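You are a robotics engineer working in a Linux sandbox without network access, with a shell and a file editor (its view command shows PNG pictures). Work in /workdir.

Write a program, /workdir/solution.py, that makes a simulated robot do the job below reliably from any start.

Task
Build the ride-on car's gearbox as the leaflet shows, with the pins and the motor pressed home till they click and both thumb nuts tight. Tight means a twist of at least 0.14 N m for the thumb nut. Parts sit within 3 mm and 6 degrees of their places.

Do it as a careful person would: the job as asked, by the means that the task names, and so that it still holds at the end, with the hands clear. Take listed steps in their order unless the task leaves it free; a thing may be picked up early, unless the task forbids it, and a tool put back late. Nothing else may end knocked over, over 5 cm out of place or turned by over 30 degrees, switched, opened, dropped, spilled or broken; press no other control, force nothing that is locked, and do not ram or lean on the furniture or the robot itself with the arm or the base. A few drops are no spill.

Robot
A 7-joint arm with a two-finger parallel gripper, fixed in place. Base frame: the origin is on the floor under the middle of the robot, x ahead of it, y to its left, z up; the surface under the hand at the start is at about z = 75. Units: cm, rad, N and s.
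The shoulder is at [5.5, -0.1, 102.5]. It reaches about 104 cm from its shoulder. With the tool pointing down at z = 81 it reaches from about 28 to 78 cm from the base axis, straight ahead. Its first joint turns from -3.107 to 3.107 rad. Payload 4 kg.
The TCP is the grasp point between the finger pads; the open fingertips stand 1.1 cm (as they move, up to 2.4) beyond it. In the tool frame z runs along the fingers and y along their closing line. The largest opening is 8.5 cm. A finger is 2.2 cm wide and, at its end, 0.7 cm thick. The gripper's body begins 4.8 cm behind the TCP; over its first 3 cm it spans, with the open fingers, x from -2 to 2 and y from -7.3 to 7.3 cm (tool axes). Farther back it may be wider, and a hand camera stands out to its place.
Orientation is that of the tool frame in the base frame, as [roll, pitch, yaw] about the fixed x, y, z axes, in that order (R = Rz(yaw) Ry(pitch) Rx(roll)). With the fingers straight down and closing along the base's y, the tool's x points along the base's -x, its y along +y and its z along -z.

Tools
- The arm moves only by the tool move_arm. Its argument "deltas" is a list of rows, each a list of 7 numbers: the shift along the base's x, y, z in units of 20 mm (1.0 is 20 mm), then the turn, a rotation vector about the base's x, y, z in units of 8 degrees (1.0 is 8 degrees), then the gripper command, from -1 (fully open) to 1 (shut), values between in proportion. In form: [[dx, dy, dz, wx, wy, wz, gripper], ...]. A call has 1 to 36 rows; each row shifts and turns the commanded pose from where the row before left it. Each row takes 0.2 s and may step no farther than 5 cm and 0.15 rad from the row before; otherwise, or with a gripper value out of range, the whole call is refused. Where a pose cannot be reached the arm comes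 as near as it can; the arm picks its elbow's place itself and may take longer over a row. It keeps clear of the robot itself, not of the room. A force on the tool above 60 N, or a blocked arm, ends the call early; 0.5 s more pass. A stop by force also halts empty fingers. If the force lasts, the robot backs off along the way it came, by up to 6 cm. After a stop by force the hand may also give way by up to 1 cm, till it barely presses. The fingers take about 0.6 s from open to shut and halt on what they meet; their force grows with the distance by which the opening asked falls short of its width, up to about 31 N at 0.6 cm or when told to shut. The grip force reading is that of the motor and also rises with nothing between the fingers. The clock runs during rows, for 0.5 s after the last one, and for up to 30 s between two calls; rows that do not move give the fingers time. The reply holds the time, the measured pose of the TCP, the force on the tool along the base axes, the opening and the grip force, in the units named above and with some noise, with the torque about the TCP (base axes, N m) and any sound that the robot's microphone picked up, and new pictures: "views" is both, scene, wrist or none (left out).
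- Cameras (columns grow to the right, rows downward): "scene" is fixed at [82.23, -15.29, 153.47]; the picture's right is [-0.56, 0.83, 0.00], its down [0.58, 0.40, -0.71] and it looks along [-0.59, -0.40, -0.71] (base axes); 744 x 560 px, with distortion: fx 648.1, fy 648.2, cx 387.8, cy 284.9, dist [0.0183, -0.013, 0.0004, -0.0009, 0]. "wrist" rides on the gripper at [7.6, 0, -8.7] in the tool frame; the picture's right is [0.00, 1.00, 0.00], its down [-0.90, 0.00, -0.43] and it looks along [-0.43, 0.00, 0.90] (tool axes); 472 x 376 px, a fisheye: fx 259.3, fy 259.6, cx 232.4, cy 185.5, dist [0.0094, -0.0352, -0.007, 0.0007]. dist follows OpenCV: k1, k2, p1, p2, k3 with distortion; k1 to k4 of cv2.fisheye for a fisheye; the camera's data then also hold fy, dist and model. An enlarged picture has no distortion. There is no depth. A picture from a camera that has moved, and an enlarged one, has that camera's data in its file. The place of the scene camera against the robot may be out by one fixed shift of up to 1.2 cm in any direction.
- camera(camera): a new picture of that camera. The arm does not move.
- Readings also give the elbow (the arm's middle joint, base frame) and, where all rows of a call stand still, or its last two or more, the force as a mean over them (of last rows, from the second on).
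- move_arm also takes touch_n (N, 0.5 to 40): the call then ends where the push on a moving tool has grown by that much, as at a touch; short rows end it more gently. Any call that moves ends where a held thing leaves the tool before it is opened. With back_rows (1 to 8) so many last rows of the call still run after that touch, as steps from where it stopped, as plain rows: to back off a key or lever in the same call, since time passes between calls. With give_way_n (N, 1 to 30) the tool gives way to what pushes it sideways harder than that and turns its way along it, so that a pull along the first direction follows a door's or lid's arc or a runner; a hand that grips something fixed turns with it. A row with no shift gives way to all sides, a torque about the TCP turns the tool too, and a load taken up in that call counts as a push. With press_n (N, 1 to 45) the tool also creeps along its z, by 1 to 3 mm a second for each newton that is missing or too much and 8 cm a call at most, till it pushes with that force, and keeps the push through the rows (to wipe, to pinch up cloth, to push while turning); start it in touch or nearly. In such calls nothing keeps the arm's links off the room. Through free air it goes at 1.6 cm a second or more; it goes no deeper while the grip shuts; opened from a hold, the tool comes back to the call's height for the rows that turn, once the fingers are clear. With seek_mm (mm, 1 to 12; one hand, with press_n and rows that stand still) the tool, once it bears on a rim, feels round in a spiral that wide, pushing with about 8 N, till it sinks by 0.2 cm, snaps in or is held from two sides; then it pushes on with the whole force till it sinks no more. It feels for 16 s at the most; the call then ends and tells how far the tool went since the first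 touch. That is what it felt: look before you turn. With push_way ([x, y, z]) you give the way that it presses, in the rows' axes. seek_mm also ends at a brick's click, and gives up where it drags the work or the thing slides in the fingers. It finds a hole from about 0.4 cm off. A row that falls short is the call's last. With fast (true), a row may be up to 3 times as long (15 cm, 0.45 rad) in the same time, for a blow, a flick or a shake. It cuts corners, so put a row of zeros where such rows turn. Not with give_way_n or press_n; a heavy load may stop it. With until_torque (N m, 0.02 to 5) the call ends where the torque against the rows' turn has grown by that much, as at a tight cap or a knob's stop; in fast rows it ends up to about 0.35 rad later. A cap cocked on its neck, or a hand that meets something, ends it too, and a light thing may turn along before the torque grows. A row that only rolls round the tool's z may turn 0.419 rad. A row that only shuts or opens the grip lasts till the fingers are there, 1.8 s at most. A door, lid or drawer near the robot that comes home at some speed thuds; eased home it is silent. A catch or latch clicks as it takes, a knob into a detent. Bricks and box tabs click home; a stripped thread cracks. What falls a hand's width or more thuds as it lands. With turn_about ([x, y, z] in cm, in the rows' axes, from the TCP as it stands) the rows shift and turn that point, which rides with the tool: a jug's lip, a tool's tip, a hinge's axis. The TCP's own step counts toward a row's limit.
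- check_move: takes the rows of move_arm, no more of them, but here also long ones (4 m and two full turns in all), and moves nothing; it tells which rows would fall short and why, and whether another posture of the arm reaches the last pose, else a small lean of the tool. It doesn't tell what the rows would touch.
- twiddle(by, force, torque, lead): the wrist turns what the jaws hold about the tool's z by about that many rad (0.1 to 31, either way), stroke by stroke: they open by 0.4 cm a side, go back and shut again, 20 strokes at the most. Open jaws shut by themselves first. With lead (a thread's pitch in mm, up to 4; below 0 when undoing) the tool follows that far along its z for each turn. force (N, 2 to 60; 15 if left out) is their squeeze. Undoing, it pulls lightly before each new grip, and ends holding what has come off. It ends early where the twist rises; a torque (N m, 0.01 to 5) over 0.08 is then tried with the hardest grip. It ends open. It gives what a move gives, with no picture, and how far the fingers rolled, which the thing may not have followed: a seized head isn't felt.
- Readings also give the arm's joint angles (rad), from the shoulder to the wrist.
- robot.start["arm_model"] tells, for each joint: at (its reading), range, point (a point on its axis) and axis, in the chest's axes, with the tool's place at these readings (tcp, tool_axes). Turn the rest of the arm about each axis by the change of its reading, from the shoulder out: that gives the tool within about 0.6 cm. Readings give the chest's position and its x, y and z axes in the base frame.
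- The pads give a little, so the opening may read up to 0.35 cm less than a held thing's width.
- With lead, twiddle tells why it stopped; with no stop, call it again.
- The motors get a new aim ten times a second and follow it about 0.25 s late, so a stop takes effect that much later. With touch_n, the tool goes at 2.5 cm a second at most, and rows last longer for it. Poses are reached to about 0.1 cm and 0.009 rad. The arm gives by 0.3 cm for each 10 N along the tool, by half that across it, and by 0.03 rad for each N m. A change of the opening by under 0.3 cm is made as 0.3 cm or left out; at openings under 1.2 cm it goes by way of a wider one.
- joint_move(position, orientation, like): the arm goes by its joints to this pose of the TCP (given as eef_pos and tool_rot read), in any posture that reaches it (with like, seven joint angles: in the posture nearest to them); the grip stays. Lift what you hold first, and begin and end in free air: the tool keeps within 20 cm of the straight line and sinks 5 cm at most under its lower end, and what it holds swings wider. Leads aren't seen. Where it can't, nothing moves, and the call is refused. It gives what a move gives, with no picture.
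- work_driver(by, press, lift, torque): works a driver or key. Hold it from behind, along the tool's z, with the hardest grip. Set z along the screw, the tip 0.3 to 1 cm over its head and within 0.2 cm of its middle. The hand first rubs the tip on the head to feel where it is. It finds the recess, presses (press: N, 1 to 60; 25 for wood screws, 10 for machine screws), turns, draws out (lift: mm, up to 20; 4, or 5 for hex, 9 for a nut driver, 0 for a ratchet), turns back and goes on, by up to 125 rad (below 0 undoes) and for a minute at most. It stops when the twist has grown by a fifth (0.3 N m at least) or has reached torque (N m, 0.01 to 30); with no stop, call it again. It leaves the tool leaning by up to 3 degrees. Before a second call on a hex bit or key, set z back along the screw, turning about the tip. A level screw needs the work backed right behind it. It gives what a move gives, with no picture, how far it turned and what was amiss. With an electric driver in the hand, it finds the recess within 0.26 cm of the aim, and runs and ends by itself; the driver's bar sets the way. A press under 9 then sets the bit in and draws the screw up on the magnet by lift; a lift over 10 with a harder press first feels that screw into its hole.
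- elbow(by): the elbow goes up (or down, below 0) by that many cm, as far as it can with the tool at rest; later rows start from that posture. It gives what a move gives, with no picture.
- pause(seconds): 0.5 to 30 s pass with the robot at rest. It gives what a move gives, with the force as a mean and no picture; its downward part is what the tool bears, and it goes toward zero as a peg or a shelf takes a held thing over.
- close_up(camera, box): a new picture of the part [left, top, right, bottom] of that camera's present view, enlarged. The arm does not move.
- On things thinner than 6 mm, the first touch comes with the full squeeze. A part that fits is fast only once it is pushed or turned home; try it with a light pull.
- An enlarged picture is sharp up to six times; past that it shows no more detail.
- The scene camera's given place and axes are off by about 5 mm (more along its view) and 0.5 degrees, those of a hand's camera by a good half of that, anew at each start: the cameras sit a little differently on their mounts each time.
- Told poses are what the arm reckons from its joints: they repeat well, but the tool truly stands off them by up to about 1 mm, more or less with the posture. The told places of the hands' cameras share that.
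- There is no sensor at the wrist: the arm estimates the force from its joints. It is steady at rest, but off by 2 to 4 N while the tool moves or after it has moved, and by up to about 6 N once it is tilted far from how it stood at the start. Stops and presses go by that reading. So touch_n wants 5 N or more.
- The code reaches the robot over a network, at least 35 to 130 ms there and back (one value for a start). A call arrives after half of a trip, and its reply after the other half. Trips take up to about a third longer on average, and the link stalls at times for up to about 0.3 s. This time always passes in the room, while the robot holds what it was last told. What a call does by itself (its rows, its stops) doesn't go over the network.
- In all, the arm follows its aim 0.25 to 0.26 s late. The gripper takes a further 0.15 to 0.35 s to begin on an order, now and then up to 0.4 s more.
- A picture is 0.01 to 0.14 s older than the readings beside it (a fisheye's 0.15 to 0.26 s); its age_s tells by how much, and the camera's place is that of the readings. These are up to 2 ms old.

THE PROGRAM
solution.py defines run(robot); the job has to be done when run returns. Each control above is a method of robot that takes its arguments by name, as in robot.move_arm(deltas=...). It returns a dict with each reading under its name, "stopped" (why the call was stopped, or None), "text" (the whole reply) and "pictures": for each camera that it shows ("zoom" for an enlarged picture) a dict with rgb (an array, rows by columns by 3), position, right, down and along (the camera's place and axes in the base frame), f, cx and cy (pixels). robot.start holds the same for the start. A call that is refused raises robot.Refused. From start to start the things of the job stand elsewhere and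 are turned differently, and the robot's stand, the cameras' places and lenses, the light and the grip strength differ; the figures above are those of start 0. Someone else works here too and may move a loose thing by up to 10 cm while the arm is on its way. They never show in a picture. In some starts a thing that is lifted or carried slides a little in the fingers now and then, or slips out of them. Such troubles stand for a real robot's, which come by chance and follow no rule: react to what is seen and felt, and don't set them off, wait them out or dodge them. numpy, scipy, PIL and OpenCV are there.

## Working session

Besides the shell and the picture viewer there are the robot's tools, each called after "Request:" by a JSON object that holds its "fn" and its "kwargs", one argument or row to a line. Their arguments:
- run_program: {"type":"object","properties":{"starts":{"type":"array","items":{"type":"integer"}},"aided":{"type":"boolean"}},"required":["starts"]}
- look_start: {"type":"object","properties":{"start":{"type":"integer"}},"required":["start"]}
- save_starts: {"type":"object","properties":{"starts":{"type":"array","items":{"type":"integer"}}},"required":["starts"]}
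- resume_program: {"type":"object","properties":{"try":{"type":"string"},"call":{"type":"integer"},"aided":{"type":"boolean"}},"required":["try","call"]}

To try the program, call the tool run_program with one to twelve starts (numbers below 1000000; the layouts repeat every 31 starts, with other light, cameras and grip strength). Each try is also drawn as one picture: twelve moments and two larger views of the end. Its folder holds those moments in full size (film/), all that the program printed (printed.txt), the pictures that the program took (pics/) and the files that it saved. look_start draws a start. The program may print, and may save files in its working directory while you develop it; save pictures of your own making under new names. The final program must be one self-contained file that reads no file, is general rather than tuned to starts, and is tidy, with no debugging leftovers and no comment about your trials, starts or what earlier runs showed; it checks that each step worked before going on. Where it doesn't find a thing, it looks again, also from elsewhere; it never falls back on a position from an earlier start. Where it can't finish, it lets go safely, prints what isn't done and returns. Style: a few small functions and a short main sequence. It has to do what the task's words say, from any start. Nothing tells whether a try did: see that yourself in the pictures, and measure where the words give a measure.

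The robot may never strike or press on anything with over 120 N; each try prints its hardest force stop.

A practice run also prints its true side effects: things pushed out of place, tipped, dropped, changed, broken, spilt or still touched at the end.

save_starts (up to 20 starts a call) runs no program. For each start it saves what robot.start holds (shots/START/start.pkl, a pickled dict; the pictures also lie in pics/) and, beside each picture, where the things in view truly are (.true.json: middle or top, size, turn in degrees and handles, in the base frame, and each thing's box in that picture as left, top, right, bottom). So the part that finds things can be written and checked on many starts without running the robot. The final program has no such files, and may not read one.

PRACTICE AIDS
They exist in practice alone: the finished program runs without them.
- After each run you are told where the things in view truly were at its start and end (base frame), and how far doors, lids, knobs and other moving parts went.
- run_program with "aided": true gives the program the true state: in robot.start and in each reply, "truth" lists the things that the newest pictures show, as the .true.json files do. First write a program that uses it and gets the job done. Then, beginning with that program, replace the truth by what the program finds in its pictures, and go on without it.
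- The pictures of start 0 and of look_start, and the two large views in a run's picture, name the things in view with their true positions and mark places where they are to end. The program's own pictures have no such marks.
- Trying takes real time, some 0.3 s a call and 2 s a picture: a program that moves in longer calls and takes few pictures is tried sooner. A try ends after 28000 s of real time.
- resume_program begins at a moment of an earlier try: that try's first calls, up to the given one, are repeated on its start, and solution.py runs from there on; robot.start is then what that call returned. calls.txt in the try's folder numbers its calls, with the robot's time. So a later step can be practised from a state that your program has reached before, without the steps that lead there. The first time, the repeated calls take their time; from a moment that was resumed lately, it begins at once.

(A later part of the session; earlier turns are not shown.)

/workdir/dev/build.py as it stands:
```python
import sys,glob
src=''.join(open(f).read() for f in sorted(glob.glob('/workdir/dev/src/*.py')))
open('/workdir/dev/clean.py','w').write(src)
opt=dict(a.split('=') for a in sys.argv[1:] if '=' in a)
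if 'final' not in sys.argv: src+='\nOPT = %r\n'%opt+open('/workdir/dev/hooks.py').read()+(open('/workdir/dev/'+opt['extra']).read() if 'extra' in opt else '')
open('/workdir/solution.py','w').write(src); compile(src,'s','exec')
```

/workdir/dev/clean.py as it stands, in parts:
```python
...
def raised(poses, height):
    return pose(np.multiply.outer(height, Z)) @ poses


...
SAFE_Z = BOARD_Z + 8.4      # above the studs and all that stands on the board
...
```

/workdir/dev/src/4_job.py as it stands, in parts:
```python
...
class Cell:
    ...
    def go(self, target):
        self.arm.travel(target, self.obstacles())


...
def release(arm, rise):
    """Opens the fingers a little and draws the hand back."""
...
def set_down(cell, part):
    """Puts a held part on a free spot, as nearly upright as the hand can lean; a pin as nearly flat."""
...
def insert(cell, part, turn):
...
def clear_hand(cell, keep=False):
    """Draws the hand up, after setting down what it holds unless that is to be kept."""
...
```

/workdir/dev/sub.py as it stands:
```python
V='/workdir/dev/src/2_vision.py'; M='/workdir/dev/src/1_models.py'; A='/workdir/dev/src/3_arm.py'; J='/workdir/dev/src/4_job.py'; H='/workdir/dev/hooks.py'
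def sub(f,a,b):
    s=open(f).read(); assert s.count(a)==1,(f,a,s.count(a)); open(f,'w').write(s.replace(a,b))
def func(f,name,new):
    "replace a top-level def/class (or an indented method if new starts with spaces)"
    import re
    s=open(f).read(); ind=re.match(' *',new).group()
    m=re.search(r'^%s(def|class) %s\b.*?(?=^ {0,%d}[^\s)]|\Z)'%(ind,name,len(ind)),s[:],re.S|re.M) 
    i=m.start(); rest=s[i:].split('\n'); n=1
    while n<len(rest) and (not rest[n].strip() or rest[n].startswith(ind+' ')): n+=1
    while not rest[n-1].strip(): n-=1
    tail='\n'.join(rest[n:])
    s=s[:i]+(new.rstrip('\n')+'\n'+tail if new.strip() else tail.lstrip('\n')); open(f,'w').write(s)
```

```bash
cd /workdir; sed -n 1,400p dev/src/4_job.py
```

```text
# ---------------------------------------------------------------- the things of the job

# A part starts to go in with its origin at the mouth, a point of the base. It is measured at
# the height hover, has caught at the depth bite, for which it may take some force, and is
# home at the depth travel.
Seat = namedtuple('Seat', 'base mouth travel bite hover force', defaults=(.3, .7, 5))
Grasp = namedtuple('Grasp', 'tool width cost')

PLAY = 1.3      # how much wider than a part the fingers open
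MISSES = [(0, 0)] * 3 + [(r * np.cos(a), r * np.sin(a)) for r, a in grid([.1, .18], 2 * circle(5))]


class Cell:
    """The arm and what is known of the things round it."""

    def __init__(self, robot):
        self.arm = Arm(robot)
        self.board, self.fittings = Body('board', BOARD), Body('fittings', FITTINGS)
        self.case, self.leaflet = Body('case', CASE), Body('leaflet', LEAFLET)
        self.pins = [Body(f'pin {n + 1}', PIN, Seat(self.case, boss, boss[2] - .3, .3, 1.3, 12))
                     for n, boss in enumerate(BOSSES)]
        gears = [Body(name, shape, Seat(pin, (0, 0, 5.2), 5.5 - boss[2]))
                 for (name, shape), pin, boss in zip(GEARS.items(), self.pins, BOSSES)]
        self.cover = Body('cover', COVER, Seat(self.case, (0, 0, 3.68), 1.55, .4))
        nuts = [Body(f'thumb nut {n + 1}', NUT, Seat(self.case, (*stud, 7.1), 1.2, .45))
                for n, stud in enumerate(STUDS)]
        motor = Body('motor', MOTOR, Seat(self.cover, (*MOTOR_AXIS, 3.77), 1.85, 1.0, 1.4))
        self.parts = [*self.pins, *gears, self.cover, *nuts, motor]
        self.to_do, self.first_views = list(self.parts), []
        self.misses, self.luck = 0, np.random.default_rng(0)

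    @property
    def world(self):
        return [body for body in (self.board, self.fittings, self.case, self.leaflet, *self.parts)
                if body.pose is not None]

    @property
    def housing(self):
        return [self.case] if self.cover in self.to_do else [self.case, self.cover]

    def obstacles(self, *but):
        return [body for body in self.world if not body.held and body not in but]

    def go(self, target):
        self.arm.travel(target, self.obstacles())


def mouth_of(part):
    return point(part.seat.base.pose, part.seat.mouth)


def depth_of(part, tool):
    return mouth_of(part)[2] - part.where(tool)[2, 3]


def engaged(part):
    """Whether a part that is not held stands in its seat, if not yet home."""
    return (norm((part.pose[:3, 3] - mouth_of(part))[:2]) < .3 and tilt(part.pose) < .1
            and part.seat.bite - .15 < depth_of(part, None) < part.seat.travel + .4)


def at_home(part):
    return engaged(part) and depth_of(part, None) > part.seat.travel - .22


# ---------------------------------------------------------------- finding things

def viewpoints(target, distance, twists, leans):
    """Tool poses from which the wrist camera sees a point, clear above the fingers."""
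    twist, lean = grid(twists, leans).T
    turns = about(Z, heading_of(target - SHOULDER)) @ about(Y, -lean) @ about(Z, twist) @ DOWN
    return pose(target - point(turns, LENS + distance * np.array([-.2, 0, .98]))) @ turns


def look(cell, target, distance, half, sides=(0,), twists=np.arange(-2, 2.1, .5), slant=0):
    """Wrist pictures of a point, taken about from above and from places side by side."""
    tools = viewpoints(target, distance, twists, np.arange(-.6, 1, .1))
    stations = tools[:, None] @ pose(np.multiply.outer(sides, Y))
    rays = tools[:, :3, :3] @ [-.2, 0, .98]
    outward = np.arcsin(rays[:, :2] @ (target - SHOULDER)[:2] / norm((target - SHOULDER)[:2]))
    gaps = clearance(cell.arm.outline(), stations, cell.obstacles())
    cost = (strain(stations) + crowding(gaps, 1)).max(1) + 4 * (outward - slant) ** 2 + .1 * abs(
        np.array([posture(tool)[6] for tool in tools]))
    if not np.isfinite(cost.min()):
        raise Setback('there is no place to look from')
    views = []
    for station in stations[cost.argmin()]:
        cell.go(station)
        views += cell.arm.zoom('wrist', target, half)
    return views


def spot_case(cell):
    """Finds the case roughly in the scene camera's picture."""
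    arm, case = cell.arm, cell.case
    view, = arm.zoom('scene', point(arm.eye('scene', None), 100 * Z), 200)
    results = [(0, None)]
    for _, spot in colour_spots(view, CASE, pose(BOARD_Z * Z), ((-40, 80), (-80, 80))):
        if 28 < norm((spot - SHOULDER)[:2]) < 72:
            guesses = resting(CASE, about(Z, circle(60)), spot, 0)
            results.append((search([view], case, [], guesses, 4, spread=LEVEL), case.pose))
    score, case.pose = max(results, key=lambda result: result[0])
    return score > FOUND / 2


def measure_case(cell):
    """Measures the case, and with it the wrist camera's error, from four sides."""
    case, camera, centre = cell.case, cell.arm.cameras['wrist'], cell.case.centre - 2 * Z
    views = look(cell, centre, 30, 13, twists=[0])
    if search(views, case, [], case.pose @ about(Z, circle(2)), 3, spread=LEVEL) < FOUND:
        return False
    centre, rough, results = case.centre - 2 * Z, case.pose, []
    for twist, distance, slant in ((-1.6, 22, 0), (1.6, 22, 0), (0, 22, -.35)):
        views += look(cell, centre, distance, 10.5, twists=[twist], slant=slant)
    for depth in (-.8, -.4, 0, .4, .8):
        case.pose, camera.pose = rough, pose(depth * Z)
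        fit(views, {case: LEVEL, camera: (.3, .3, .3, .01, .01, .01)}, [case], jump=1.2)
        results.append((agreement(views, case, [case]), case.pose, camera.pose))
    score, case.pose, camera.pose = max(results, key=lambda result: result[0])
    return score > FOUND


def find_case(cell):
    """Finds the case; where the arm may hide it, swings the arm aside and looks again."""
    arm, start = cell.arm, posture(cell.arm.tool)
    arm.call('elbow', by=30)
    for turn in (.7, -.7, 0):
        if spot_case(cell) and measure_case(cell):
            cell.board.pose = cell.fittings.pose = cell.case.pose
            return
        cell.case.pose = None
        heading = heading_of(start[:3] - SHOULDER) + turn
        cell.go(about(Z, heading) @ pose((38, 0, 108)) @ DOWN)
    raise Impasse('the case was not found')


def overview(cell):
    """Wrist pictures that cover the board and its surroundings."""
    cell.arm.opening = 8.5
    stations = apply(cell.board.pose, grid([-33, -11, 11, 33], [2], [0]))
    return [view for station in stations for view in look(cell, station, 42, 25)]


def measure_bench(cell, views):
    """Measures the board, its colour, the scene camera's error and the leaflet."""
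    arm, board = cell.arm, cell.board
    fit(views, {board: (.3, .3, .01, .001, .001, .02)}, cell.world, reaches=(.5, .3, .2))
    cell.fittings.pose = board.pose
    scene = arm.zoom('scene', board.pose[:3, 3], 45)
    wood = apply(board.pose, grid(np.arange(-30, 30), np.arange(-12, 12), [0]))
    for group in (views, scene):
        colours = [sample(view.log, view.project(wood)[0][None])[0, view.covers(view.project(wood)[0])]
                   for view in group]
        group[0].camera.wood = np.median(chroma(np.concatenate(colours)), 0)
    fit(scene + arm.zoom('scene', cell.case.centre, 11),
        {cell.case: STILL, scene[0].camera: (.8, .8, .8, .01, .01, .01)}, cell.world, jump=2.5)
    guess = board.pose @ pose((16, 17.5, -BOARD_THICKNESS), (1.067, 0, 0))
    cell.leaflet.pose = guess
    search(scene + views, cell.leaflet, cell.world, guess[None], 14, spread=(3, 3, .3, .05, .02, .05))


def ways_to_rest(cell, part, spot, reach):
    """Sets of guesses at a part's pose near a spot, each after its bonus and with its reach, rise and spread."""
    shape, seat, pin = part.shape, part.seat, part.shape is PIN
    sockets = [(point(cell.board.pose, (*hole, 0)), 0) for hole in RACK if pin]
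    sockets += [(mouth_of(part) - seat.travel / 2 * Z, seat.travel / 2)] if part is cell.to_do[0] else []
    for foot, rise in sockets:
        if norm((foot - spot)[:2]) < reach:
            yield .2, (pose(foot - cell.case.pose[:3, 3]) @ cell.case.pose)[None], 0, rise, UPRIGHT
    for level in (0, CASE_FLOOR, -BOARD_THICKNESS, RACK_TOP) if pin else ():
        yield -.2, resting(shape, attitudes([90], 144)[:72], spot, level), reach, 0, LEVEL
        yield -.2, resting(shape, attitudes([0], 1), spot, level), reach, 0, UPRIGHT
    skin = np.concatenate([apply(body.pose, body.shape.skin) for body in cell.obstacles(part, cell.leaflet)])
    top = skin[norm((skin - spot)[:, :2], axis=1) < reach + shape.radius, 2].max(initial=BOARD_Z) - BOARD_Z
    turns = attitudes(np.arange(7, 85, 7), 48) if pin else attitudes(np.linspace(0, 180, 15), 24)
    for level in np.arange(-.6, min(top, 2 if pin else 6) + .5, 2):
        guesses = resting(shape, turns if shape.symmetric else about(Z, circle(60)), spot, level)
        yield -.4 if pin else -.06 * (level + .6), guesses, reach, 1, LOOSE


def examine(cell, part, views, spot, reaches):
    """Searches pictures for a part near a spot, on the bench or on top of other things."""
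    for reach in reaches:
        results = []
        for bonus, *way in ways_to_rest(cell, part, spot, reach):
            results.append((search(views, part, cell.world, *way, lambda: doubt(cell, part)) + bonus, part.pose))
            if results[-1][0] > SURE:
                break
        score, part.pose = max(results, key=lambda result: result[0])
        spot = part.centre
    return score


def astray(cell, spot):
    """How far a spot is from the board and the strip of table round it."""
    return max(0, *abs(point(inv(cell.board.pose), spot)[:2] - (0, 1.5)) - (37, 17))


def room_round(cell, part, *but):
    """The gap between a part and the nearest other thing."""
    skin = apply(part.pose, part.shape.skin)
    return min(body.distance(skin).min() for body in cell.obstacles(part, *but))


def doubt(cell, part):
    """How much it speaks against a pose that it floats, lies in another thing or is that of a like part."""
    taken = any(body.shape is part.shape and norm(body.centre - part.centre) < 1 for body in cell.obstacles(part))
    return 9 * taken + .3 * max(0, abs(room_round(cell, part)) / (.15 if part.shape is PIN else .5) - 1)


def leads(cell, views, part):
    """The spots that have a part's colour, each after its strength, the strongest first."""
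    known, found = cell.obstacles(part, cell.board) if part.shape.colour else [], []
    blobs = [blob for view in views
             for blob in colour_spots(view, part.shape, cell.board.pose, ((-50, 50), (-26, 28)), known)]
    for strength, spot in sorted(blobs, key=lambda blob: .03 * astray(cell, blob[1]) - blob[0]):
        if astray(cell, spot) < 10 and all(norm(spot - other) > max(2, part.shape.radius) for _, other in found):
            found.append((strength, spot))
    return found[:9]


def facing(views, spot):
    """The one or two views that show a spot best."""
    near = sorted(views, key=lambda view: norm(view.project(spot)[0] - view.size / 2))
    return near[:1 + near[1].covers(near[1].project(spot)[0][0], 30)]


def survey(cell, views, part):
    """The rough poses in which pictures from afar may show a part, the likeliest first."""
    found, part.pose = [(FOUND, None)], None
    reaches = [4.5, 2] if part.shape is MOTOR else [2 + part.shape.radius / 3]
    for strength, spot in leads(cell, views, part):
        if max(score for score, _ in found) > SURE + 2 * strength:
            break
        score = examine(cell, part, facing(views, spot), spot, reaches)
        found.append((score + 2 * strength - .1 * astray(cell, part.centre), part.pose))
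    return [place for _, place in sorted(found, key=lambda result: -result[0])]


def inspect(cell, part):
    """Measures a part from close by; tells whether it is still about where it was."""
    spot, size = part.centre, part.shape.radius
    views = [view for sides, slant in (((0,), .65), ((-10, 10), .25))
             for view in look(cell, spot, 21 + size / 2, size + 2.5, sides, slant=slant)]
    if examine(cell, part, views, spot, [2]) < PLAIN:
        return False
    fit(views, {part: (.3, .3, .3, .1, .1, .1)}, cell.world, reaches=(.1, .07, .05, .05))
    if tilt(part.pose) < .2:
        straighten(views, part, cell.world)
    return True


def whereabouts(cell, part):
    """Rough poses for a part: where it was last, where a new overview hints at it, then tile by tile."""
    last = cell.case.centre if part.pose is None else part.centre
    yield part.pose
    if part.shape is PIN:
        yield cell.board.pose @ pose((*RACK[cell.pins.index(part)], 0))
    views = overview(cell)
    views = views if part.shape.colour else list(map(Change, views, cell.first_views))
    yield from survey(cell, views, part)[:4]
    tiles = apply(cell.board.pose, grid(np.arange(-36, 37, 9), np.arange(-12, 16, 9), [0]))
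    for close in (False, True):
        for tile in sorted(tiles, key=lambda tile: norm(tile - last)):
            part.pose = None
            shown = look(cell, tile, 30, 11, sides=(-8, 8), slant=.1) if close else facing(views, tile)
            if examine(cell, part, shown, tile, [6.4, 2]) > (FOUND if close else PLAIN):
                yield part.pose


def find(cell, part):
    """Looks for a part till a close inspection bears it out; tells whether one did."""
    for part.pose in whereabouts(cell, part):
        if part.pose is not None and inspect(cell, part):
            return True
    part.pose = None
    return False


# ---------------------------------------------------------------- choosing grasps

def pad_fit(handle, leans):
    """Shifts of the pads against a handle's middle, and for each lean how poorly they hold it."""
    across, depth = grid(np.arange(-.8, .81, .2), np.arange(-.4, 1.6, .05)).T
    length = handle.high - handle.low
    line = np.linspace(-length / 2, length / 2, 40)[:, None, None]
    x, z = line * np.sin(leans)[:, None] - across, -line * np.cos(leans)[:, None] - depth
    held = np.mean((abs(x) < 1.08) & (z < 0) & (z > -3.7), 0)
    cost = 3 * (1 - held) + .6 * abs(across) + .5 * abs(depth - length / 2)
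    return np.c_[across, 0 * across, depth - fingertip(handle.width)], np.where(held * length > .22, cost, np.inf)


def grasps(cell, part):
    """The grasps, as tool poses in the part's frame, that the arm can make where it lies."""
    leans, found = np.radians(np.arange(-144, 145, 6)), []
    for handle in part.shape.handles:
        shifts, pad_cost = pad_fit(handle, leans)
        half, tip = (handle.width + PLAY) / 2, fingertip(handle.width)
        fingers = grid([-1.1, 0, 1.1], [-half - .7, -half, half, half + .7], tip - np.arange(0, 2.1, .5))
        tips = grid([-1.1, 1.1], [-half - .7, 0, half + .7], [tip])
        middle = handle.frame @ pose((handle.low + handle.high) / 2 * Z)
        frames = middle @ about(Z, handle.headings)[:, None] @ DOWN @ about(Y, leans)
        gaps = part.shape.distance(apply(frames[0, :, None] @ pose(shifts), fingers)).min(-1)
        pad_cost[gaps < .13] = np.inf
        slant = np.pi - tilt(part.pose @ frames)
        nearest = part.pose @ frames @ pose(shifts[pad_cost.argmin(1)])
        usable = (slant < 1.1) & np.isfinite(strain(nearest) + pad_cost.min(1))
        for heading, lean in zip(*np.nonzero(usable)):
            tools = frames[heading, lean] @ pose(shifts)
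            cost = np.where(clearance(tips, part.pose @ tools, [cell.board]) > .02, pad_cost[lean], np.inf)
            found.append(Grasp(tools[cost.argmin()], handle.width, cost.min() + handle.cost
                               + 2.5 * abs(leans[lean]) + .6 * slant[heading, lean] ** 2))
    return [grasp for grasp in found if np.isfinite(grasp.cost)]


def approach_cost(cell, part, grasp):
    """What it costs to come in to a grasp and to lift the part from there."""
    hand, tool = hand_shape(round(min(grasp.width + PLAY, 8.5), 1)).skin, part.pose @ grasp.tool
    tools = np.r_[tool @ pose(np.outer([0, -2, -4], Z)), [raised(tool, 3)]]
    gaps = clearance(hand, tools, cell.obstacles(part, cell.board))
    body = clearance(hand[hand[:, 2] < -1.5], tools[:1], [part, cell.board])
    return (strain(tools) + crowding(np.minimum(gaps, body - .3))).max()


def best_seating(cell, part, held, width):
    """The cost and the turn about the upright of the best way to bring a held part home."""
    turns = about(Z, circle(24) if part.shape.symmetric else circle(1))
    homes = pose(mouth_of(part) - part.seat.travel * Z - cell.case.pose[:3, 3]) @ cell.case.pose @ turns
    tools, hand = homes @ inv(held), hand_shape(round(min(width + .8, 8.5), 1)).skin
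    gaps = np.minimum(*clearance(hand, raised(tools, [[0], [2]]), cell.obstacles(part)))
    scene = cell.arm.eye('scene', None)[:3, 3] - mouth_of(part)
    facing = np.cos(heading_of(tools[:, :3, 0]) - heading_of(scene))
    cost = strain(raised(tools, [[0], [8]])).max(0) + crowding(gaps) + .8 * np.maximum(facing + .4, 0)
    return cost.min(), turns[cost.argmin()]


def choose_grasp(cell, part):
    """The best grasp from which the part can go in, else the best to set it down anew with."""
    best, seatings = Grasp(None, 0, np.inf), {}
    for grasp in sorted(grasps(cell, part), key=lambda grasp: grasp.cost):
        held = inv(grasp.tool)
        kind = tuple(held[:3, 2 * part.shape.symmetric:].round(2).flat)
        if grasp.cost > best.cost:
            break
        if kind not in seatings:
            seatings[kind] = min(best_seating(cell, part, held, grasp.width)[0], 6)
        cost = grasp.cost + seatings[kind] + cell.luck.random() * cell.misses / 3
        if cost < best.cost:
            grasp = grasp._replace(cost=cost + approach_cost(cell, part, grasp))
            best = min(best, grasp, key=lambda grasp: grasp.cost)
    return best


# ---------------------------------------------------------------- handling

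def pick(cell, part):
    """Takes a part, after a last look at whether it is still there."""
    arm, ends, options = cell.arm, [part.pose], []
    if part.shape is PIN and tilt(part.pose) > .8:
        ends.append(part.pose @ pose(2 * PIN.centre) @ DOWN)
    for part.pose in ends:
        options.append((choose_grasp(cell, part), part.pose))
    grasp, part.pose = min(options, key=lambda option: option[0].cost)
    if grasp.tool is None:
        raise Setback('the hand cannot get at it')
    arm.opening = min(grasp.width + PLAY, 8.5)
    cell.go(part.pose @ grasp.tool @ pose(-4 * Z))
    views = arm.zoom('wrist', part.centre, part.shape.radius + 1)
    fit(views, {part: (.15, .15, .04, .01, .01, .01)}, cell.world)
    if agreement(views, part, cell.world) < FOUND:
        raise Setback('it is no longer there')
    target = part.pose @ grasp.tool
    arm.glide(target, step=.45, touch_n=7)
    if norm(arm.tool[:3, 3] - target[:3, 3]) > .3:
        raise Setback('the fingers met something')
    arm.grip(0)
    if abs(arm.width - grasp.width) > .3:
        raise Setback('the fingers missed it')
    slip = (inv(arm.tool) @ target)[:3, 3] * [1, 0, 1]
    part.pose, part.held, arm.load = pose(slip) @ inv(grasp.tool), True, part
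    arm.glide(raised(arm.aim, 3))


def release(arm, rise):
    """Opens the fingers a little and draws the hand back."""
    arm.glide(raised(arm.aim, arm.lag), hold=0)
    if arm.load:
        arm.let_go()
    arm.grip(arm.width + .8)
    arm.glide(arm.aim @ pose(-rise * Z))


def free_spot(cell, part):
    """A place on the board with room round it, at an easy reach."""
    spots = apply(cell.board.pose, grid(np.arange(-27, 28, 1.5), np.arange(-7, 10, 1.5), [.5]))
    room = np.min([body.distance(spots) for body in cell.obstacles(part, cell.board)], 0)
    reach = norm((spots - SHOULDER)[:, :2], axis=1)
    return spots[np.argmax(np.minimum(room, part.shape.radius + 4) - .1 * abs(reach - 55))] - .5 * Z
```

```bash
cd /workdir; sed -n 401,900p dev/src/4_job.py
```

```text
def set_down(cell, part):
    """Puts a held part on a free spot, as nearly upright as the hand can lean; a pin as nearly flat."""
    arm, spot = cell.arm, free_spot(cell, part)
    heading, lean = grid(circle(18), np.linspace(-1.1, 1.1, 37)).T
    turns = about(Z, heading) @ DOWN @ about(Y, lean)
    places = spot - point(turns @ part.pose, part.shape.centre)
    places[:, 2] = spot[2] - apply(turns @ part.pose, part.shape.hull)[..., 2].min(1)
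    tools, hand = pose(places) @ turns, hand_shape(round(min(arm.width + .8, 8.5), 1)).skin
    gaps = np.minimum(clearance(np.r_[hand, arm.outline()], tools, cell.obstacles(cell.board)),
                      clearance(hand[hand[:, 2] < -1.5], tools, [cell.board]) - .3)
    askew = abs(tilt(tools @ part.pose) - np.pi / 2 * (part.shape is PIN))
    cost = strain(raised(tools, [[0], [6]])).max(0) + crowding(gaps) + 6 * askew
    if not np.isfinite(cost.min()):
        raise Setback('there is no room to set it down')
    cell.go(raised(tools[cost.argmin()], 1.5))
    arm.glide(raised(arm.aim, -1.6), step=.25, touch_n=5)
    release(arm, 4)


def seating_pose(cell, part, turn, depth, offset=(0, 0)):
    """The tool pose that has a held part at some depth in its seat."""
    place = cell.case.pose @ turn
    place[:3, 3] = mouth_of(part) + [*offset, -depth]
    return place @ inv(part.pose)


def sight_seat(cell, part, turn):
    """Carries a held part to where the wrist camera sees its seat past it, and measures the seat."""
    arm, mouth = cell.arm, mouth_of(part)
    tool = seating_pose(cell, part, turn, mouth[2] - SAFE_Z)
    marks = mouth + (.4 + part.shape.radius / 3) * about(Z, circle(8))[:, :3, 0]
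    hand = hand_shape(round(arm.width, 1))
    for back, way in grid([0, 2, 3.5, 5, 7, 10, 13], np.radians([180, 90, -90])):
        heading = heading_of(tool[:3, 0]) + way
        station = pose(back * np.array([np.cos(heading), np.sin(heading), 0])) @ tool
        seen = visible(marks, point(station, LENS), [(hand, station), (part.shape, station @ part.pose)])
        if seen.all() and np.isfinite(strain(station)):
            break
    cell.go(station)
    views = arm.zoom('wrist', mouth, part.shape.radius + 1.5)
    fit(views, {part.seat.base: surroundings(cell, part)[part.seat.base]}, cell.world)
    measure_hold(cell, part, arm.zoom('wrist', point(part.where(arm.tool), part.shape.centre), part.shape.radius + 1.2))
    return views


def measure_hold(cell, part, views):
    """Measures how a part sits in the fingers; it may have slid between the pads."""
    tool, others = cell.arm.tool, cell.obstacles()
    fit(views, {part: np.multiply(IN_HAND, (.01, 1, .01, 1, .01, 1))}, cell.world, reaches=(.15, .1))
    slides = np.arange(-.7, 1.5, .07)
    places = raised(part.where(tool), -slides)
    patches = [Patch(view, part.shape, point(places[15], part.shape.centre), 1, others) for view in views]
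    scores = [np.mean([patch.score(place) for patch in patches]) for place in places]
    part.pose = inv(tool) @ places[np.argmax(scores - .4 * np.minimum(abs(slides), .3))]
    fit(views, {part: IN_HAND}, cell.world, reaches=(.15, .1, .07, .05, .05))


def scene_view(cell, target, half):
    """The scene camera's picture round a point of the gearbox, unless the arm hides the gearbox."""
    views, camera = cell.arm.zoom('scene', target, half), cell.arm.cameras['scene']
    before = camera.pose
    fit(views, {**dict.fromkeys(cell.housing, STILL), camera: SCENE_SHIFT}, cell.world)
    if views and agreement(views, cell.housing[-1], cell.world) > .1:
        return views
    camera.pose = before
    return []


def surroundings(cell, part):
    """The spreads of all that a part at its seat is measured against."""
    return {part.seat.base: STANDING, **dict.fromkeys(cell.housing, FIXED), cell.arm.cameras['scene']: SCENE_SHIFT}


def measure_gap(cell, part, seat_views):
    """Measures a held part against its seat just below it, with both cameras."""
    arm = cell.arm
    centre, size = point(part.where(arm.tool), part.shape.centre), part.shape.radius + 1.2
    views = arm.zoom('wrist', centre, size) + scene_view(cell, centre - Z, size + 1.5)
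    fit(seat_views + views, {part: IN_HAND, **surroundings(cell, part)}, cell.world, reaches=(.15, .1, .07, .05, .05))


def dragging(cell, part):
    """Whether the case has come up with a part that was drawn back from its seat."""
    case, mouth = cell.case, mouth_of(part)
    views, resting = cell.arm.zoom('wrist', mouth, 7) + cell.arm.zoom('scene', mouth, 7), case.pose
    fit(views, {case: (.2, .2, .3, .05, .05, .02)}, cell.world, reaches=(.5, .4, .25, .15, .1))
    rise, case.pose = point(case.pose @ inv(resting), mouth)[2] - mouth[2], resting
    return rise > .25


def push(arm, distance, force):
    """Lowers the tool in steps till it has gone that far, bears that force or something clicks."""
    floor = arm.tool[2, 3] - distance
    while arm.tool[2, 3] > floor and arm.bearing < force and not arm.clicked:
        step = np.clip(min(arm.tool[2, 3] - floor, (force - arm.bearing) * GIVE) + .03, .1, .6)
        arm.follow(raised(arm.aim, -step * np.array([.4, .8, 1])), hold=0)


def lower(arm, part, depth, force):
    """Pushes a held part toward a depth in its seat, and tells how deep it got."""
    push(arm, depth - depth_of(part, arm.tool), force)
    return depth_of(part, arm.tool)


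def enter(cell, part, turn):
    """Brings a held part into the mouth of its seat, measuring anew after each miss."""
    arm, seat = cell.arm, part.seat
    for miss, offset in enumerate(MISSES):
        if miss % 2 == 0:
            seat_views = sight_seat(cell, part, turn)
        cell.go(seating_pose(cell, part, turn, -seat.hover))
        measure_gap(cell, part, seat_views)
        arm.settle(seating_pose(cell, part, turn, -seat.hover, offset), part.pose[:3, 3])
        depth = lower(arm, part, seat.bite, seat.force)
        if depth >= seat.bite or arm.clicked:
            return
        if depth < -.15:
            part.pose = inv(arm.tool) @ raised(part.where(arm.tool), max(depth, -.5))
        arm.glide(raised(arm.aim, arm.lag + .55), step=.3)
        if dragging(cell, part):
            arm.glide(raised(arm.aim, -.55), step=.3)
            return
    raise Setback('it does not go in')


def slide_home(arm, part, depth):
    """Lowers a held part to a depth; where teeth stand on teeth, lifts it clear and turns it a little."""
    arm.glide(raised(arm.aim, min(0, depth_of(part, arm.aim) - depth + 1)), step=.3, touch_n=6)
    for turn in np.radians([8, 8, 8, -32, -8, -8, 28, -8, 16, -24]):
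        if lower(arm, part, depth + .05, 6) > depth - .2 or part.shape in (COVER, NUT):
            return
        arm.glide(raised(arm.aim, arm.lag + .15), hold=0)
        axis = pose(part.where(arm.aim)[:3, 3])
        arm.glide(axis @ about(Z, turn) @ inv(axis) @ arm.aim, hold=0)
    raise Setback('its teeth do not mesh')


def check(cell, part):
    """Measures a part that was just let go, from where the hand is."""
    size = part.shape.radius + 1.5
    views = cell.arm.zoom('wrist', part.centre, size) + scene_view(cell, part.centre, size + 1.5)
    fit(views, {part: (.15, .15, .3, .02, .02, .02), **surroundings(cell, part)}, cell.world)
    if agreement(views, part, cell.world) < FOUND * .6 or not engaged(part):
        raise Setback('it does not stand in its seat')


def insert(cell, part, turn):
    arm, seat = cell.arm, part.seat
    enter(cell, part, turn)
    if part.shape is not PIN:
        slide_home(arm, part, seat.travel - (.55 if part.shape is NUT else .15 if part.shape is MOTOR else 0))
    if part.shape in (PIN, MOTOR):
        lower(arm, part, seat.travel + .3, 18)
    release(arm, 4.5)
    part.pose[2, 3] = max(part.pose[2, 3], mouth_of(part)[2] - seat.travel)
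    check(cell, part)


def stand_over(cell, part, height, opening):
    """Brings the fingertips straight down over a part's axis, to some height above its foot."""
    arm = cell.arm
    tools = pose(point(part.pose, height * Z) + fingertip(opening) * Z) @ about(Z, circle(24)) @ DOWN
    gaps = clearance(hand_shape(opening).skin, tools, cell.obstacles(part))
    twists = np.array([posture(tool)[6] for tool in tools])
    target = tools[np.argmin(strain(tools) - 3 * np.minimum(gaps, 1) + abs(twists))]
    arm.opening = opening
    cell.go(raised(target, 2.5))
    arm.settle(raised(target, 1), (0, 0, 0))
    arm.glide(raised(arm.aim, -1), step=.25, touch_n=7)


def press_home(cell, part):
    """Presses a part that has not yet clicked with the shut fingertips."""
    arm = cell.arm
    left = part.seat.travel - depth_of(part, None)
    stand_over(cell, part, part.shape.hull[:, 2].max() + .3, 0)
    push(arm, left + .9, 28)
    arm.glide(raised(arm.tool, 4))
    part.pose = raised(part.pose, -left) if arm.clicked else part.pose
    check(cell, part)
    if not arm.clicked:
        raise Setback('it has not clicked')


def tighten(cell, nut):
    """Runs a thumb nut down its stud till the twist reaches 0.2 N m."""
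    arm = cell.arm
    nut.pose[:3, 3] = mouth_of(nut) - nut.seat.travel * Z
    for _ in range(4):
        stand_over(cell, nut, .95, 3.2)
        stopped = arm.call('twiddle', by=31, force=15, torque=.2, lead=.8)
        arm.opening = max(arm.width, 3.2)
        arm.glide(raised(arm.aim, 3.5))
        if stopped:
            break
    check(cell, nut)
    if 'torque asked for' not in stopped:
        raise Setback('it is not tight')


def attempt(cell, part):
    """One go at a part; tells whether it is home."""
    hemmed_in = False
    if not part.held:
        if not find(cell, part):
            raise Impasse(f'the {part.name} was not found')
        hemmed_in = part.shape is PIN and tilt(part.pose) > .2 and room_round(cell, part, cell.board) < .5
        if not (at_home(part) or engaged(part) and part.shape in (PIN, NUT)):
            pick(cell, part)
    if part.held:
        cost, turn = best_seating(cell, part, part.pose, cell.arm.width)
        if hemmed_in or not np.isfinite(cost):
            set_down(cell, part)
            return False
        cell.arm.clicked = False
        insert(cell, part, turn)
    if part.shape is NUT:
        tighten(cell, part)
    elif part.shape in (PIN, MOTOR) and not cell.arm.clicked:
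        press_home(cell, part)
    return at_home(part)


def clear_hand(cell, keep=False):
    """Draws the hand up, after setting down what it holds unless that is to be kept."""
    arm = cell.arm
    for _ in range(3):
        try:
            if not arm.load:
                arm.glide(raised(arm.aim, arm.lag), hold=0)
                arm.grip(arm.width + .8)
            elif not keep:
                set_down(cell, arm.load)
            cell.go(raised(arm.aim, max(0, SAFE_Z + 6 - arm.aim[2, 3])))
            return
        except Setback as setback:
            print(f'clearing the hand: {setback}')


def install(cell, part):
    cell.arm.clicked = False
    for cell.misses in range(10):
        try:
            if attempt(cell, part):
                return
        except Setback as setback:
            print(f'{part.name}: {setback}')
        clear_hand(cell, keep=cell.misses % 2 == 0)
    raise Impasse(f'the {part.name} is not in place')


def prepare(cell):
    find_case(cell)
    views = cell.first_views = overview(cell)
    measure_bench(cell, views)
    for pin, hole in zip(cell.pins, RACK):
        pin.pose = cell.board.pose @ pose((*hole, 0))
    for part in cell.parts[len(cell.pins):]:
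        part.pose = survey(cell, views, part)[0]
    for part in cell.parts:
        if part.pose is None or part.shape is MOTOR:
            find(cell, part)


def run(robot):
    cell = Cell(robot)
    try:
        prepare(cell)
        while cell.to_do:
            install(cell, cell.to_do[0])
            cell.to_do.pop(0)
    except (Impasse, Setback, robot.Refused) as trouble:
        print(f'Stopped: {trouble}. Not done:', ', '.join(part.name for part in cell.to_do))
    clear_hand(cell)
```

```bash
cd /workdir; cat dev/hooks.py; cat dev/lg.sh; ls runs | tail -20; df -h /workdir | tail -1; nproc; free -g
```

```text
# ================= dev hooks =================
import re, os, sys, time, pickle, functools, traceback
DEV = dict(t0=time.time(), calls=0, n=0, cell=None, truth={}, depth=0)
def rd(x, k=2): return np.round(np.asarray(x, float), k).tolist()
def log(*a):
    c = DEV['cell']; print('%6.0f #%d' % (c.arm.reply['clock'] if c else 0, DEV['calls']), ' ' * DEV['depth'], *a, file=DEV['log'], flush=True)
class Rec:
    def __init__(s, r): s.r = r; s.start = r.start; s.Refused = r.Refused
    def __getattr__(s, n):
        def f(**k):
            DEV['calls'] += 1
            if DEV['cell'] and (DEV['cell'].arm.reply['clock'] > float(OPT.get('clock', 2800)) or time.time() - DEV['t0'] > float(OPT.get('real', 4800))): raise SystemError('dev cap')
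            fault = False; load = DEV['cell'] and DEV['cell'].arm.load
            if n == 'move_arm' and load and 'drop' in OPT and re.search(OPT['drop'], load.name) and len(k['deltas']) > 11 and 'touch_n' not in k and load.name not in DEV.setdefault('dropped', []):
                DEV['dropped'].append(load.name); rng = DEV.setdefault('rng', np.random.default_rng(int(s.start['pictures']['scene']['rgb'].sum()) if s.start['pictures'] else 1))
                if rng.random() < float(OPT.get('p', 1)):
                    rows = k['deltas'] + [[0] * 6 + [1]] * 6; i = int(rng.integers(0, len(k['deltas']) - 1)); g = 1 - min(DEV['cell'].arm.width + 1.5, 8.5) / 4.25
                    k['deltas'] = (rows[:i] + [row[:6] + [g] for row in rows[i:i + 6]])[:36]; fault = True; log('PRACTICE DROP', load.name, i, 'of', len(rows) - 6)
            try: r = getattr(s.r, n)(**k)
            except s.Refused as e: log('REFUSED', n, e); raise
            if fault: r['stopped'] = 'the held thing left the tool'
            if 'truth' in r:
                for name in {t['name'] for t in r['truth']}: DEV['truth'][name] = (DEV['calls'], [t for t in r['truth'] if t['name'] == name])
                print(DEV['calls'], [(t['name'], t.get('centre'), t.get('tilt'), t.get('yaw')) for t in r['truth']], file=DEV['tf'], flush=True)
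            if n != 'close_up':
                ex = [l for l in r['text'].split('\n') if l and not l.startswith(("joints allow", 'clock', 'eef_pos', 'tool_rot', 'force:', 'wrist_torque', 'grip_width', 'grasp_force', 'joint ang', 'elbow', 'chest', 'mean force'))]
                print('%6.0f #%d' % (r['clock'], DEV['calls']), n, len(k.get('deltas', [])), r['eef_pos'], 'F', r['force'], 'w', r['grip_width'], 'q', rd(r['joint angles'], 1), ex, file=DEV['raw'], flush=True)
                for l in ex:
                    if 'as much as was ask' not in l and 'strokes' not in l: log('!', l[:230])
            return r
        return f
def state(cell):
    return dict(bodies={b.name: (None if b.pose is None else b.pose.copy(), b.held) for b in [cell.board, cell.fittings, cell.case, cell.leaflet] + cell.parts},
                cams={n: (c.pose.copy(), c.wood.copy()) for n, c in cell.arm.cameras.items()}, first=[v.id for v in cell.first_views], todo=[p.name for p in cell.to_do], aim=cell.arm.aim, opening=cell.arm.opening, lenses={n: {**l, 'rgb': np.zeros(l['rgb'].shape[:2] + (0,))} for n, l in cell.arm.lenses.items()}, reply={k: v for k, v in cell.arm.reply.items() if k != 'pictures'})
def restore(cell, st):
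    B = {b.name: b for b in [cell.board, cell.fittings, cell.case, cell.leaflet] + cell.parts}
    for n, (p, h) in st['bodies'].items():
        B[n].pose, B[n].held = p, h
        if h: cell.arm.load = B[n]
    for n, (p, w) in st['cams'].items(): cell.arm.cameras[n].pose, cell.arm.cameras[n].wood = p, w
    cell.to_do = [B[n] for n in st['todo']]; cell.arm.aim = st['aim']; cell.arm.opening = st['opening']; cell.arm.lenses = st['lenses']
    return B
def save(name, obj):
    pickle.dump(obj, open(name + '.pkl', 'wb'))
_zoom = Arm.zoom
def zoom(self, name, target, half):
    vs = _zoom(self, name, target, half)
    for v in vs:
        v.id = DEV['calls']; p = dict(v.picture); p['rgb'] = cv2.imencode('.png', p['rgb'])[1]
        save('v%04d' % v.id, dict(picture=p, name=name, tool=self.tool, width=self.width))
    return vs
Arm.zoom = zoom
_follow = Arm.follow
def follow(self, path, hold=1, **k):
    r = _follow(self, path, hold, **k); print('       dev', rd(difference(self.aim, self.tool)[:3]), rd(np.degrees(difference(self.aim, self.tool)[3:]), 1), file=DEV['raw'], flush=True); return r
Arm.follow = follow
def local(b):
    c = DEV['cell']
    if b.pose is None: return 'None'
    if b.held: return 'hand %s ax %s' % (rd(b.pose[:3, 3]), rd(b.pose[:3, 2], 3))
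    T = b.pose if b is c.case or c.case.pose is None else inv(c.case.pose) @ b.pose
    return '%s t%.1f y%.1f' % (rd(T[:3, 3]), np.degrees(tilt(T)), np.degrees(heading_of(T[:, 0] if not b.shape.symmetric or b.seat is None else T[:, 2])))
def truth(b):
    c = DEV['cell']; key = ''.join(x for x in b.name if not x.isdigit()).strip(); T = [(n, t) for k, (n, ts) in DEV['truth'].items() if k.endswith(key) for t in ts if 'centre' in t]
    if not T or b.pose is None: return ''
    W = b.where(c.arm.tool); m = point(W, b.shape.centre); n, t = min(T, key=lambda x: norm(x[1]['centre'] - m))
    return 'ERR@%d %s tilt %.0f/%s' % (n, rd(m - t['centre'], 1), np.degrees(tilt(W)), t.get('tilt'))
_fit = fit
def fit(views, spreads, world, **k):
    c = DEV['cell']
    if DEV.get('insearch') or c is None: return _fit(views, spreads, world, **k)
    before = state(c); old = {t: t.pose for t in spreads}; _fit(views, spreads, world, **k); DEV['n'] += 1
    nm = lambda t: t.name if isinstance(t, Body) else [n for n, x in c.arm.cameras.items() if x is t][0]
    save('f%03d' % DEV['n'], dict(kind='fit', views=[v.id for v in views], spreads={nm(t): s for t, s in spreads.items()}, k=k, before=before, after=state(c)))
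    log('fit%d' % DEV['n'], [v.id for v in views], ' | '.join('%s d%s r%.1f' % (nm(t), rd(difference(old[t], t.pose)[:3]), np.degrees(norm(difference(old[t], t.pose)[3:]))) + (' a%s' % rd([agreement([v], t, world) for v in views]) if isinstance(t, Body) and t.shape is not BOARD else '') for t in spreads))
_search = search
def search(views, body, world, guesses, reach, rise=0, spread=LOOSE, doubt=lambda: 0):
    c = DEV['cell']; before = state(c); DEV['insearch'] = 1; t = time.time()
    try: s = _search(views, body, world, guesses, reach, rise, spread, doubt)
    finally: DEV['insearch'] = 0
    DEV['n'] += 1
    save('f%03d' % DEV['n'], dict(kind='search', views=[v.id for v in views], body=body.name, guesses=guesses, reach=reach, rise=rise, k={}, change=isinstance(views[0], Change), before=before, after=state(c), score=s))
    log('search%d' % DEV['n'], body.name, [v.id for v in views], 'score %.2f' % s, local(body), '%.1fs' % (time.time() - t))
    return s
def traced(name, show=None):
    f = globals()[name]
    def g(*a, **k):
        t = time.time()
        try: r = f(*a, **k)
        except Setback as e: log(name, 'SETBACK', e); raise
        if show: log(name, show(r, *a), '(%.0fs)' % (time.time() - t) if time.time() - t > 3 and name in ('choose_grasp', 'survey') else '')
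        return r
    globals()[name] = g
def gtxt(r, cell, part):
    if r.tool is None: return 'none'
    T = part.pose @ r.tool
    return '%s cost %.2f lean %.0f slant %.0f w %.1f at %s twist %.0f' % (part.name, r.cost, np.degrees(np.pi - tilt(r.tool)), np.degrees(np.pi - tilt(T)), r.width, rd(r.tool[:3, 3]), np.degrees(posture(T)[6]))
traced('choose_grasp', gtxt)
traced('lower', lambda r, arm, part, d, f: '%.2f of %.2f off %s lag %.2f F %s%s' % (r, d, rd((part.where(arm.tool)[:3, 3] - mouth_of(part))[:2]), arm.lag, arm.reply['force'], ' CLICK' * arm.clicked))
traced('dragging', lambda r, c, p: r)
traced('measure_gap', lambda r, c, p, v: local(p) + ' ' + truth(p))
traced('inspect', lambda r, c, p: '%s %s %s %s' % (r, p.name, local(p), truth(p)))
traced('check', lambda r, c, p: '%s left %.2f off %s' % (local(p), p.seat.travel - depth_of(p, None), rd((p.pose[:3, 3] - mouth_of(p))[:2])) + ' ' + truth(p))
traced('pick', lambda r, c, p: 'w %.2f %s' % (c.arm.width, local(p)))
traced('leads', lambda r, c, v, p: p.name + ' ' + str([(round(float(s), 2), rd(point(inv(c.case.pose), x)[:2], 0)) for s, x in r]))
traced('set_down', lambda r, c, p: local(p))
traced('measure_case', lambda r, c: '%s %s he %s' % (r, local(c.case), rd(difference(np.eye(4), c.arm.cameras['wrist'].pose), 3)))
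traced('survey', lambda r, c, v, p: p.name + ' ' + str([None if x is None else rd(point(inv(c.case.pose), x[:3, 3]), 0) for x in r[:4]]))
traced('attempt', lambda r, c, p: '%s %s' % (p.name, 'HOME' if r else 'not home'))
_install = install
def install(cell, part):
    save('s_%s' % part.name.replace(' ', ''), state(cell)); log('=====', part.name)
    if part.name == OPT.get('stop'): raise Setback('dev stop')
    _install(cell, part)
_Cell = Cell
def Cell(robot):
    if OPT.get('resume'): robot.start = {**robot.start, 'pictures': {}}
    DEV['cell'] = _Cell(robot); return DEV['cell']
_prepare = prepare
def prepare(cell):
    if OPT.get('resume'):
        st = pickle.load(open(OPT['resume'], 'rb')); restore(cell, st)
        for i in st.get('first', []):
            d = pickle.load(open(os.path.dirname(OPT['resume']) + '/v%04d.pkl' % i, 'rb')); d['picture']['rgb'] = cv2.imdecode(d['picture']['rgb'], 1)
            cell.first_views.append(View(d['picture'], cell.arm.cameras['wrist'], d['tool'], d['width'])); cell.first_views[-1].id = i
    else: _prepare(cell)
_run = run
def run(robot):
    DEV['log'] = open('log.txt', 'w'); DEV['raw'] = open('raw.txt', 'w'); DEV['tf'] = open('truth.txt', 'w'); t = time.time()
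    try: _run(Rec(robot))
    except Exception: log(traceback.format_exc()); raise
    finally: log('end, real %.0f s' % (time.time() - t), 'TODO', [p.name for p in DEV['cell'].to_do]); save('s_end', state(DEV['cell']))
#!/bin/bash
# lg.sh run 'regex' [from] [to] : filtered log
d=/workdir/runs/$1; [ -d "$d" ] || d=$(ls -d /workdir/runs/$1*| head -1)
sed -n "${3:-1},${4:-\$}p" $d/log.txt | grep -E "${2:-.}" | sed -E 's/^ +//; s/  +/ /g; s/, /,/g' | cut -c1-${W:-190}
021_start18
021_start2
021_start4
021_start5
021_start6
021_start7
021_start8
022_start31
022_start33
022_start34
022_start36
022_start37
022_start38
022_start39
022_start40
022_start42
022_start46
022_start47
022_start49
023_start37
/dev/vda        252G  6.0G   76G   8% /
2
               total        used        free      shared  buff/cache   available
Mem:               3           0           3           0           0           3
Swap:              0           0           0
```

```bash
cd /workdir; python3 - <<'E'
import sys; sys.path.insert(0,'/workdir/dev')
from sub import *
func(J,'clear_hand','''def clear_hand(cell, keep=False):
    """Draws the hand up, after setting down what it holds unless that is to be kept."""
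    arm = cell.arm
    for last_try in (False, False, True):
        try:
            if last_try or not arm.load:
                release(arm, 0)
            elif not keep:
                set_down(cell, arm.load)
            cell.go(raised(arm.aim, max(0, SAFE_Z + 6 - arm.aim[2, 3])))
            return
        except Setback as setback:
            print(f'clearing the hand: {setback}')
''')
E
python3 dev/build.py; tail -5 dev/src/4_job.py
```

```text
            install(cell, cell.to_do[0])
            cell.to_do.pop(0)
    except (Impasse, Setback, robot.Refused) as trouble:
        print(f'Stopped: {trouble}. Not done:', ', '.join(part.name for part in cell.to_do))
    clear_hand(cell)
```

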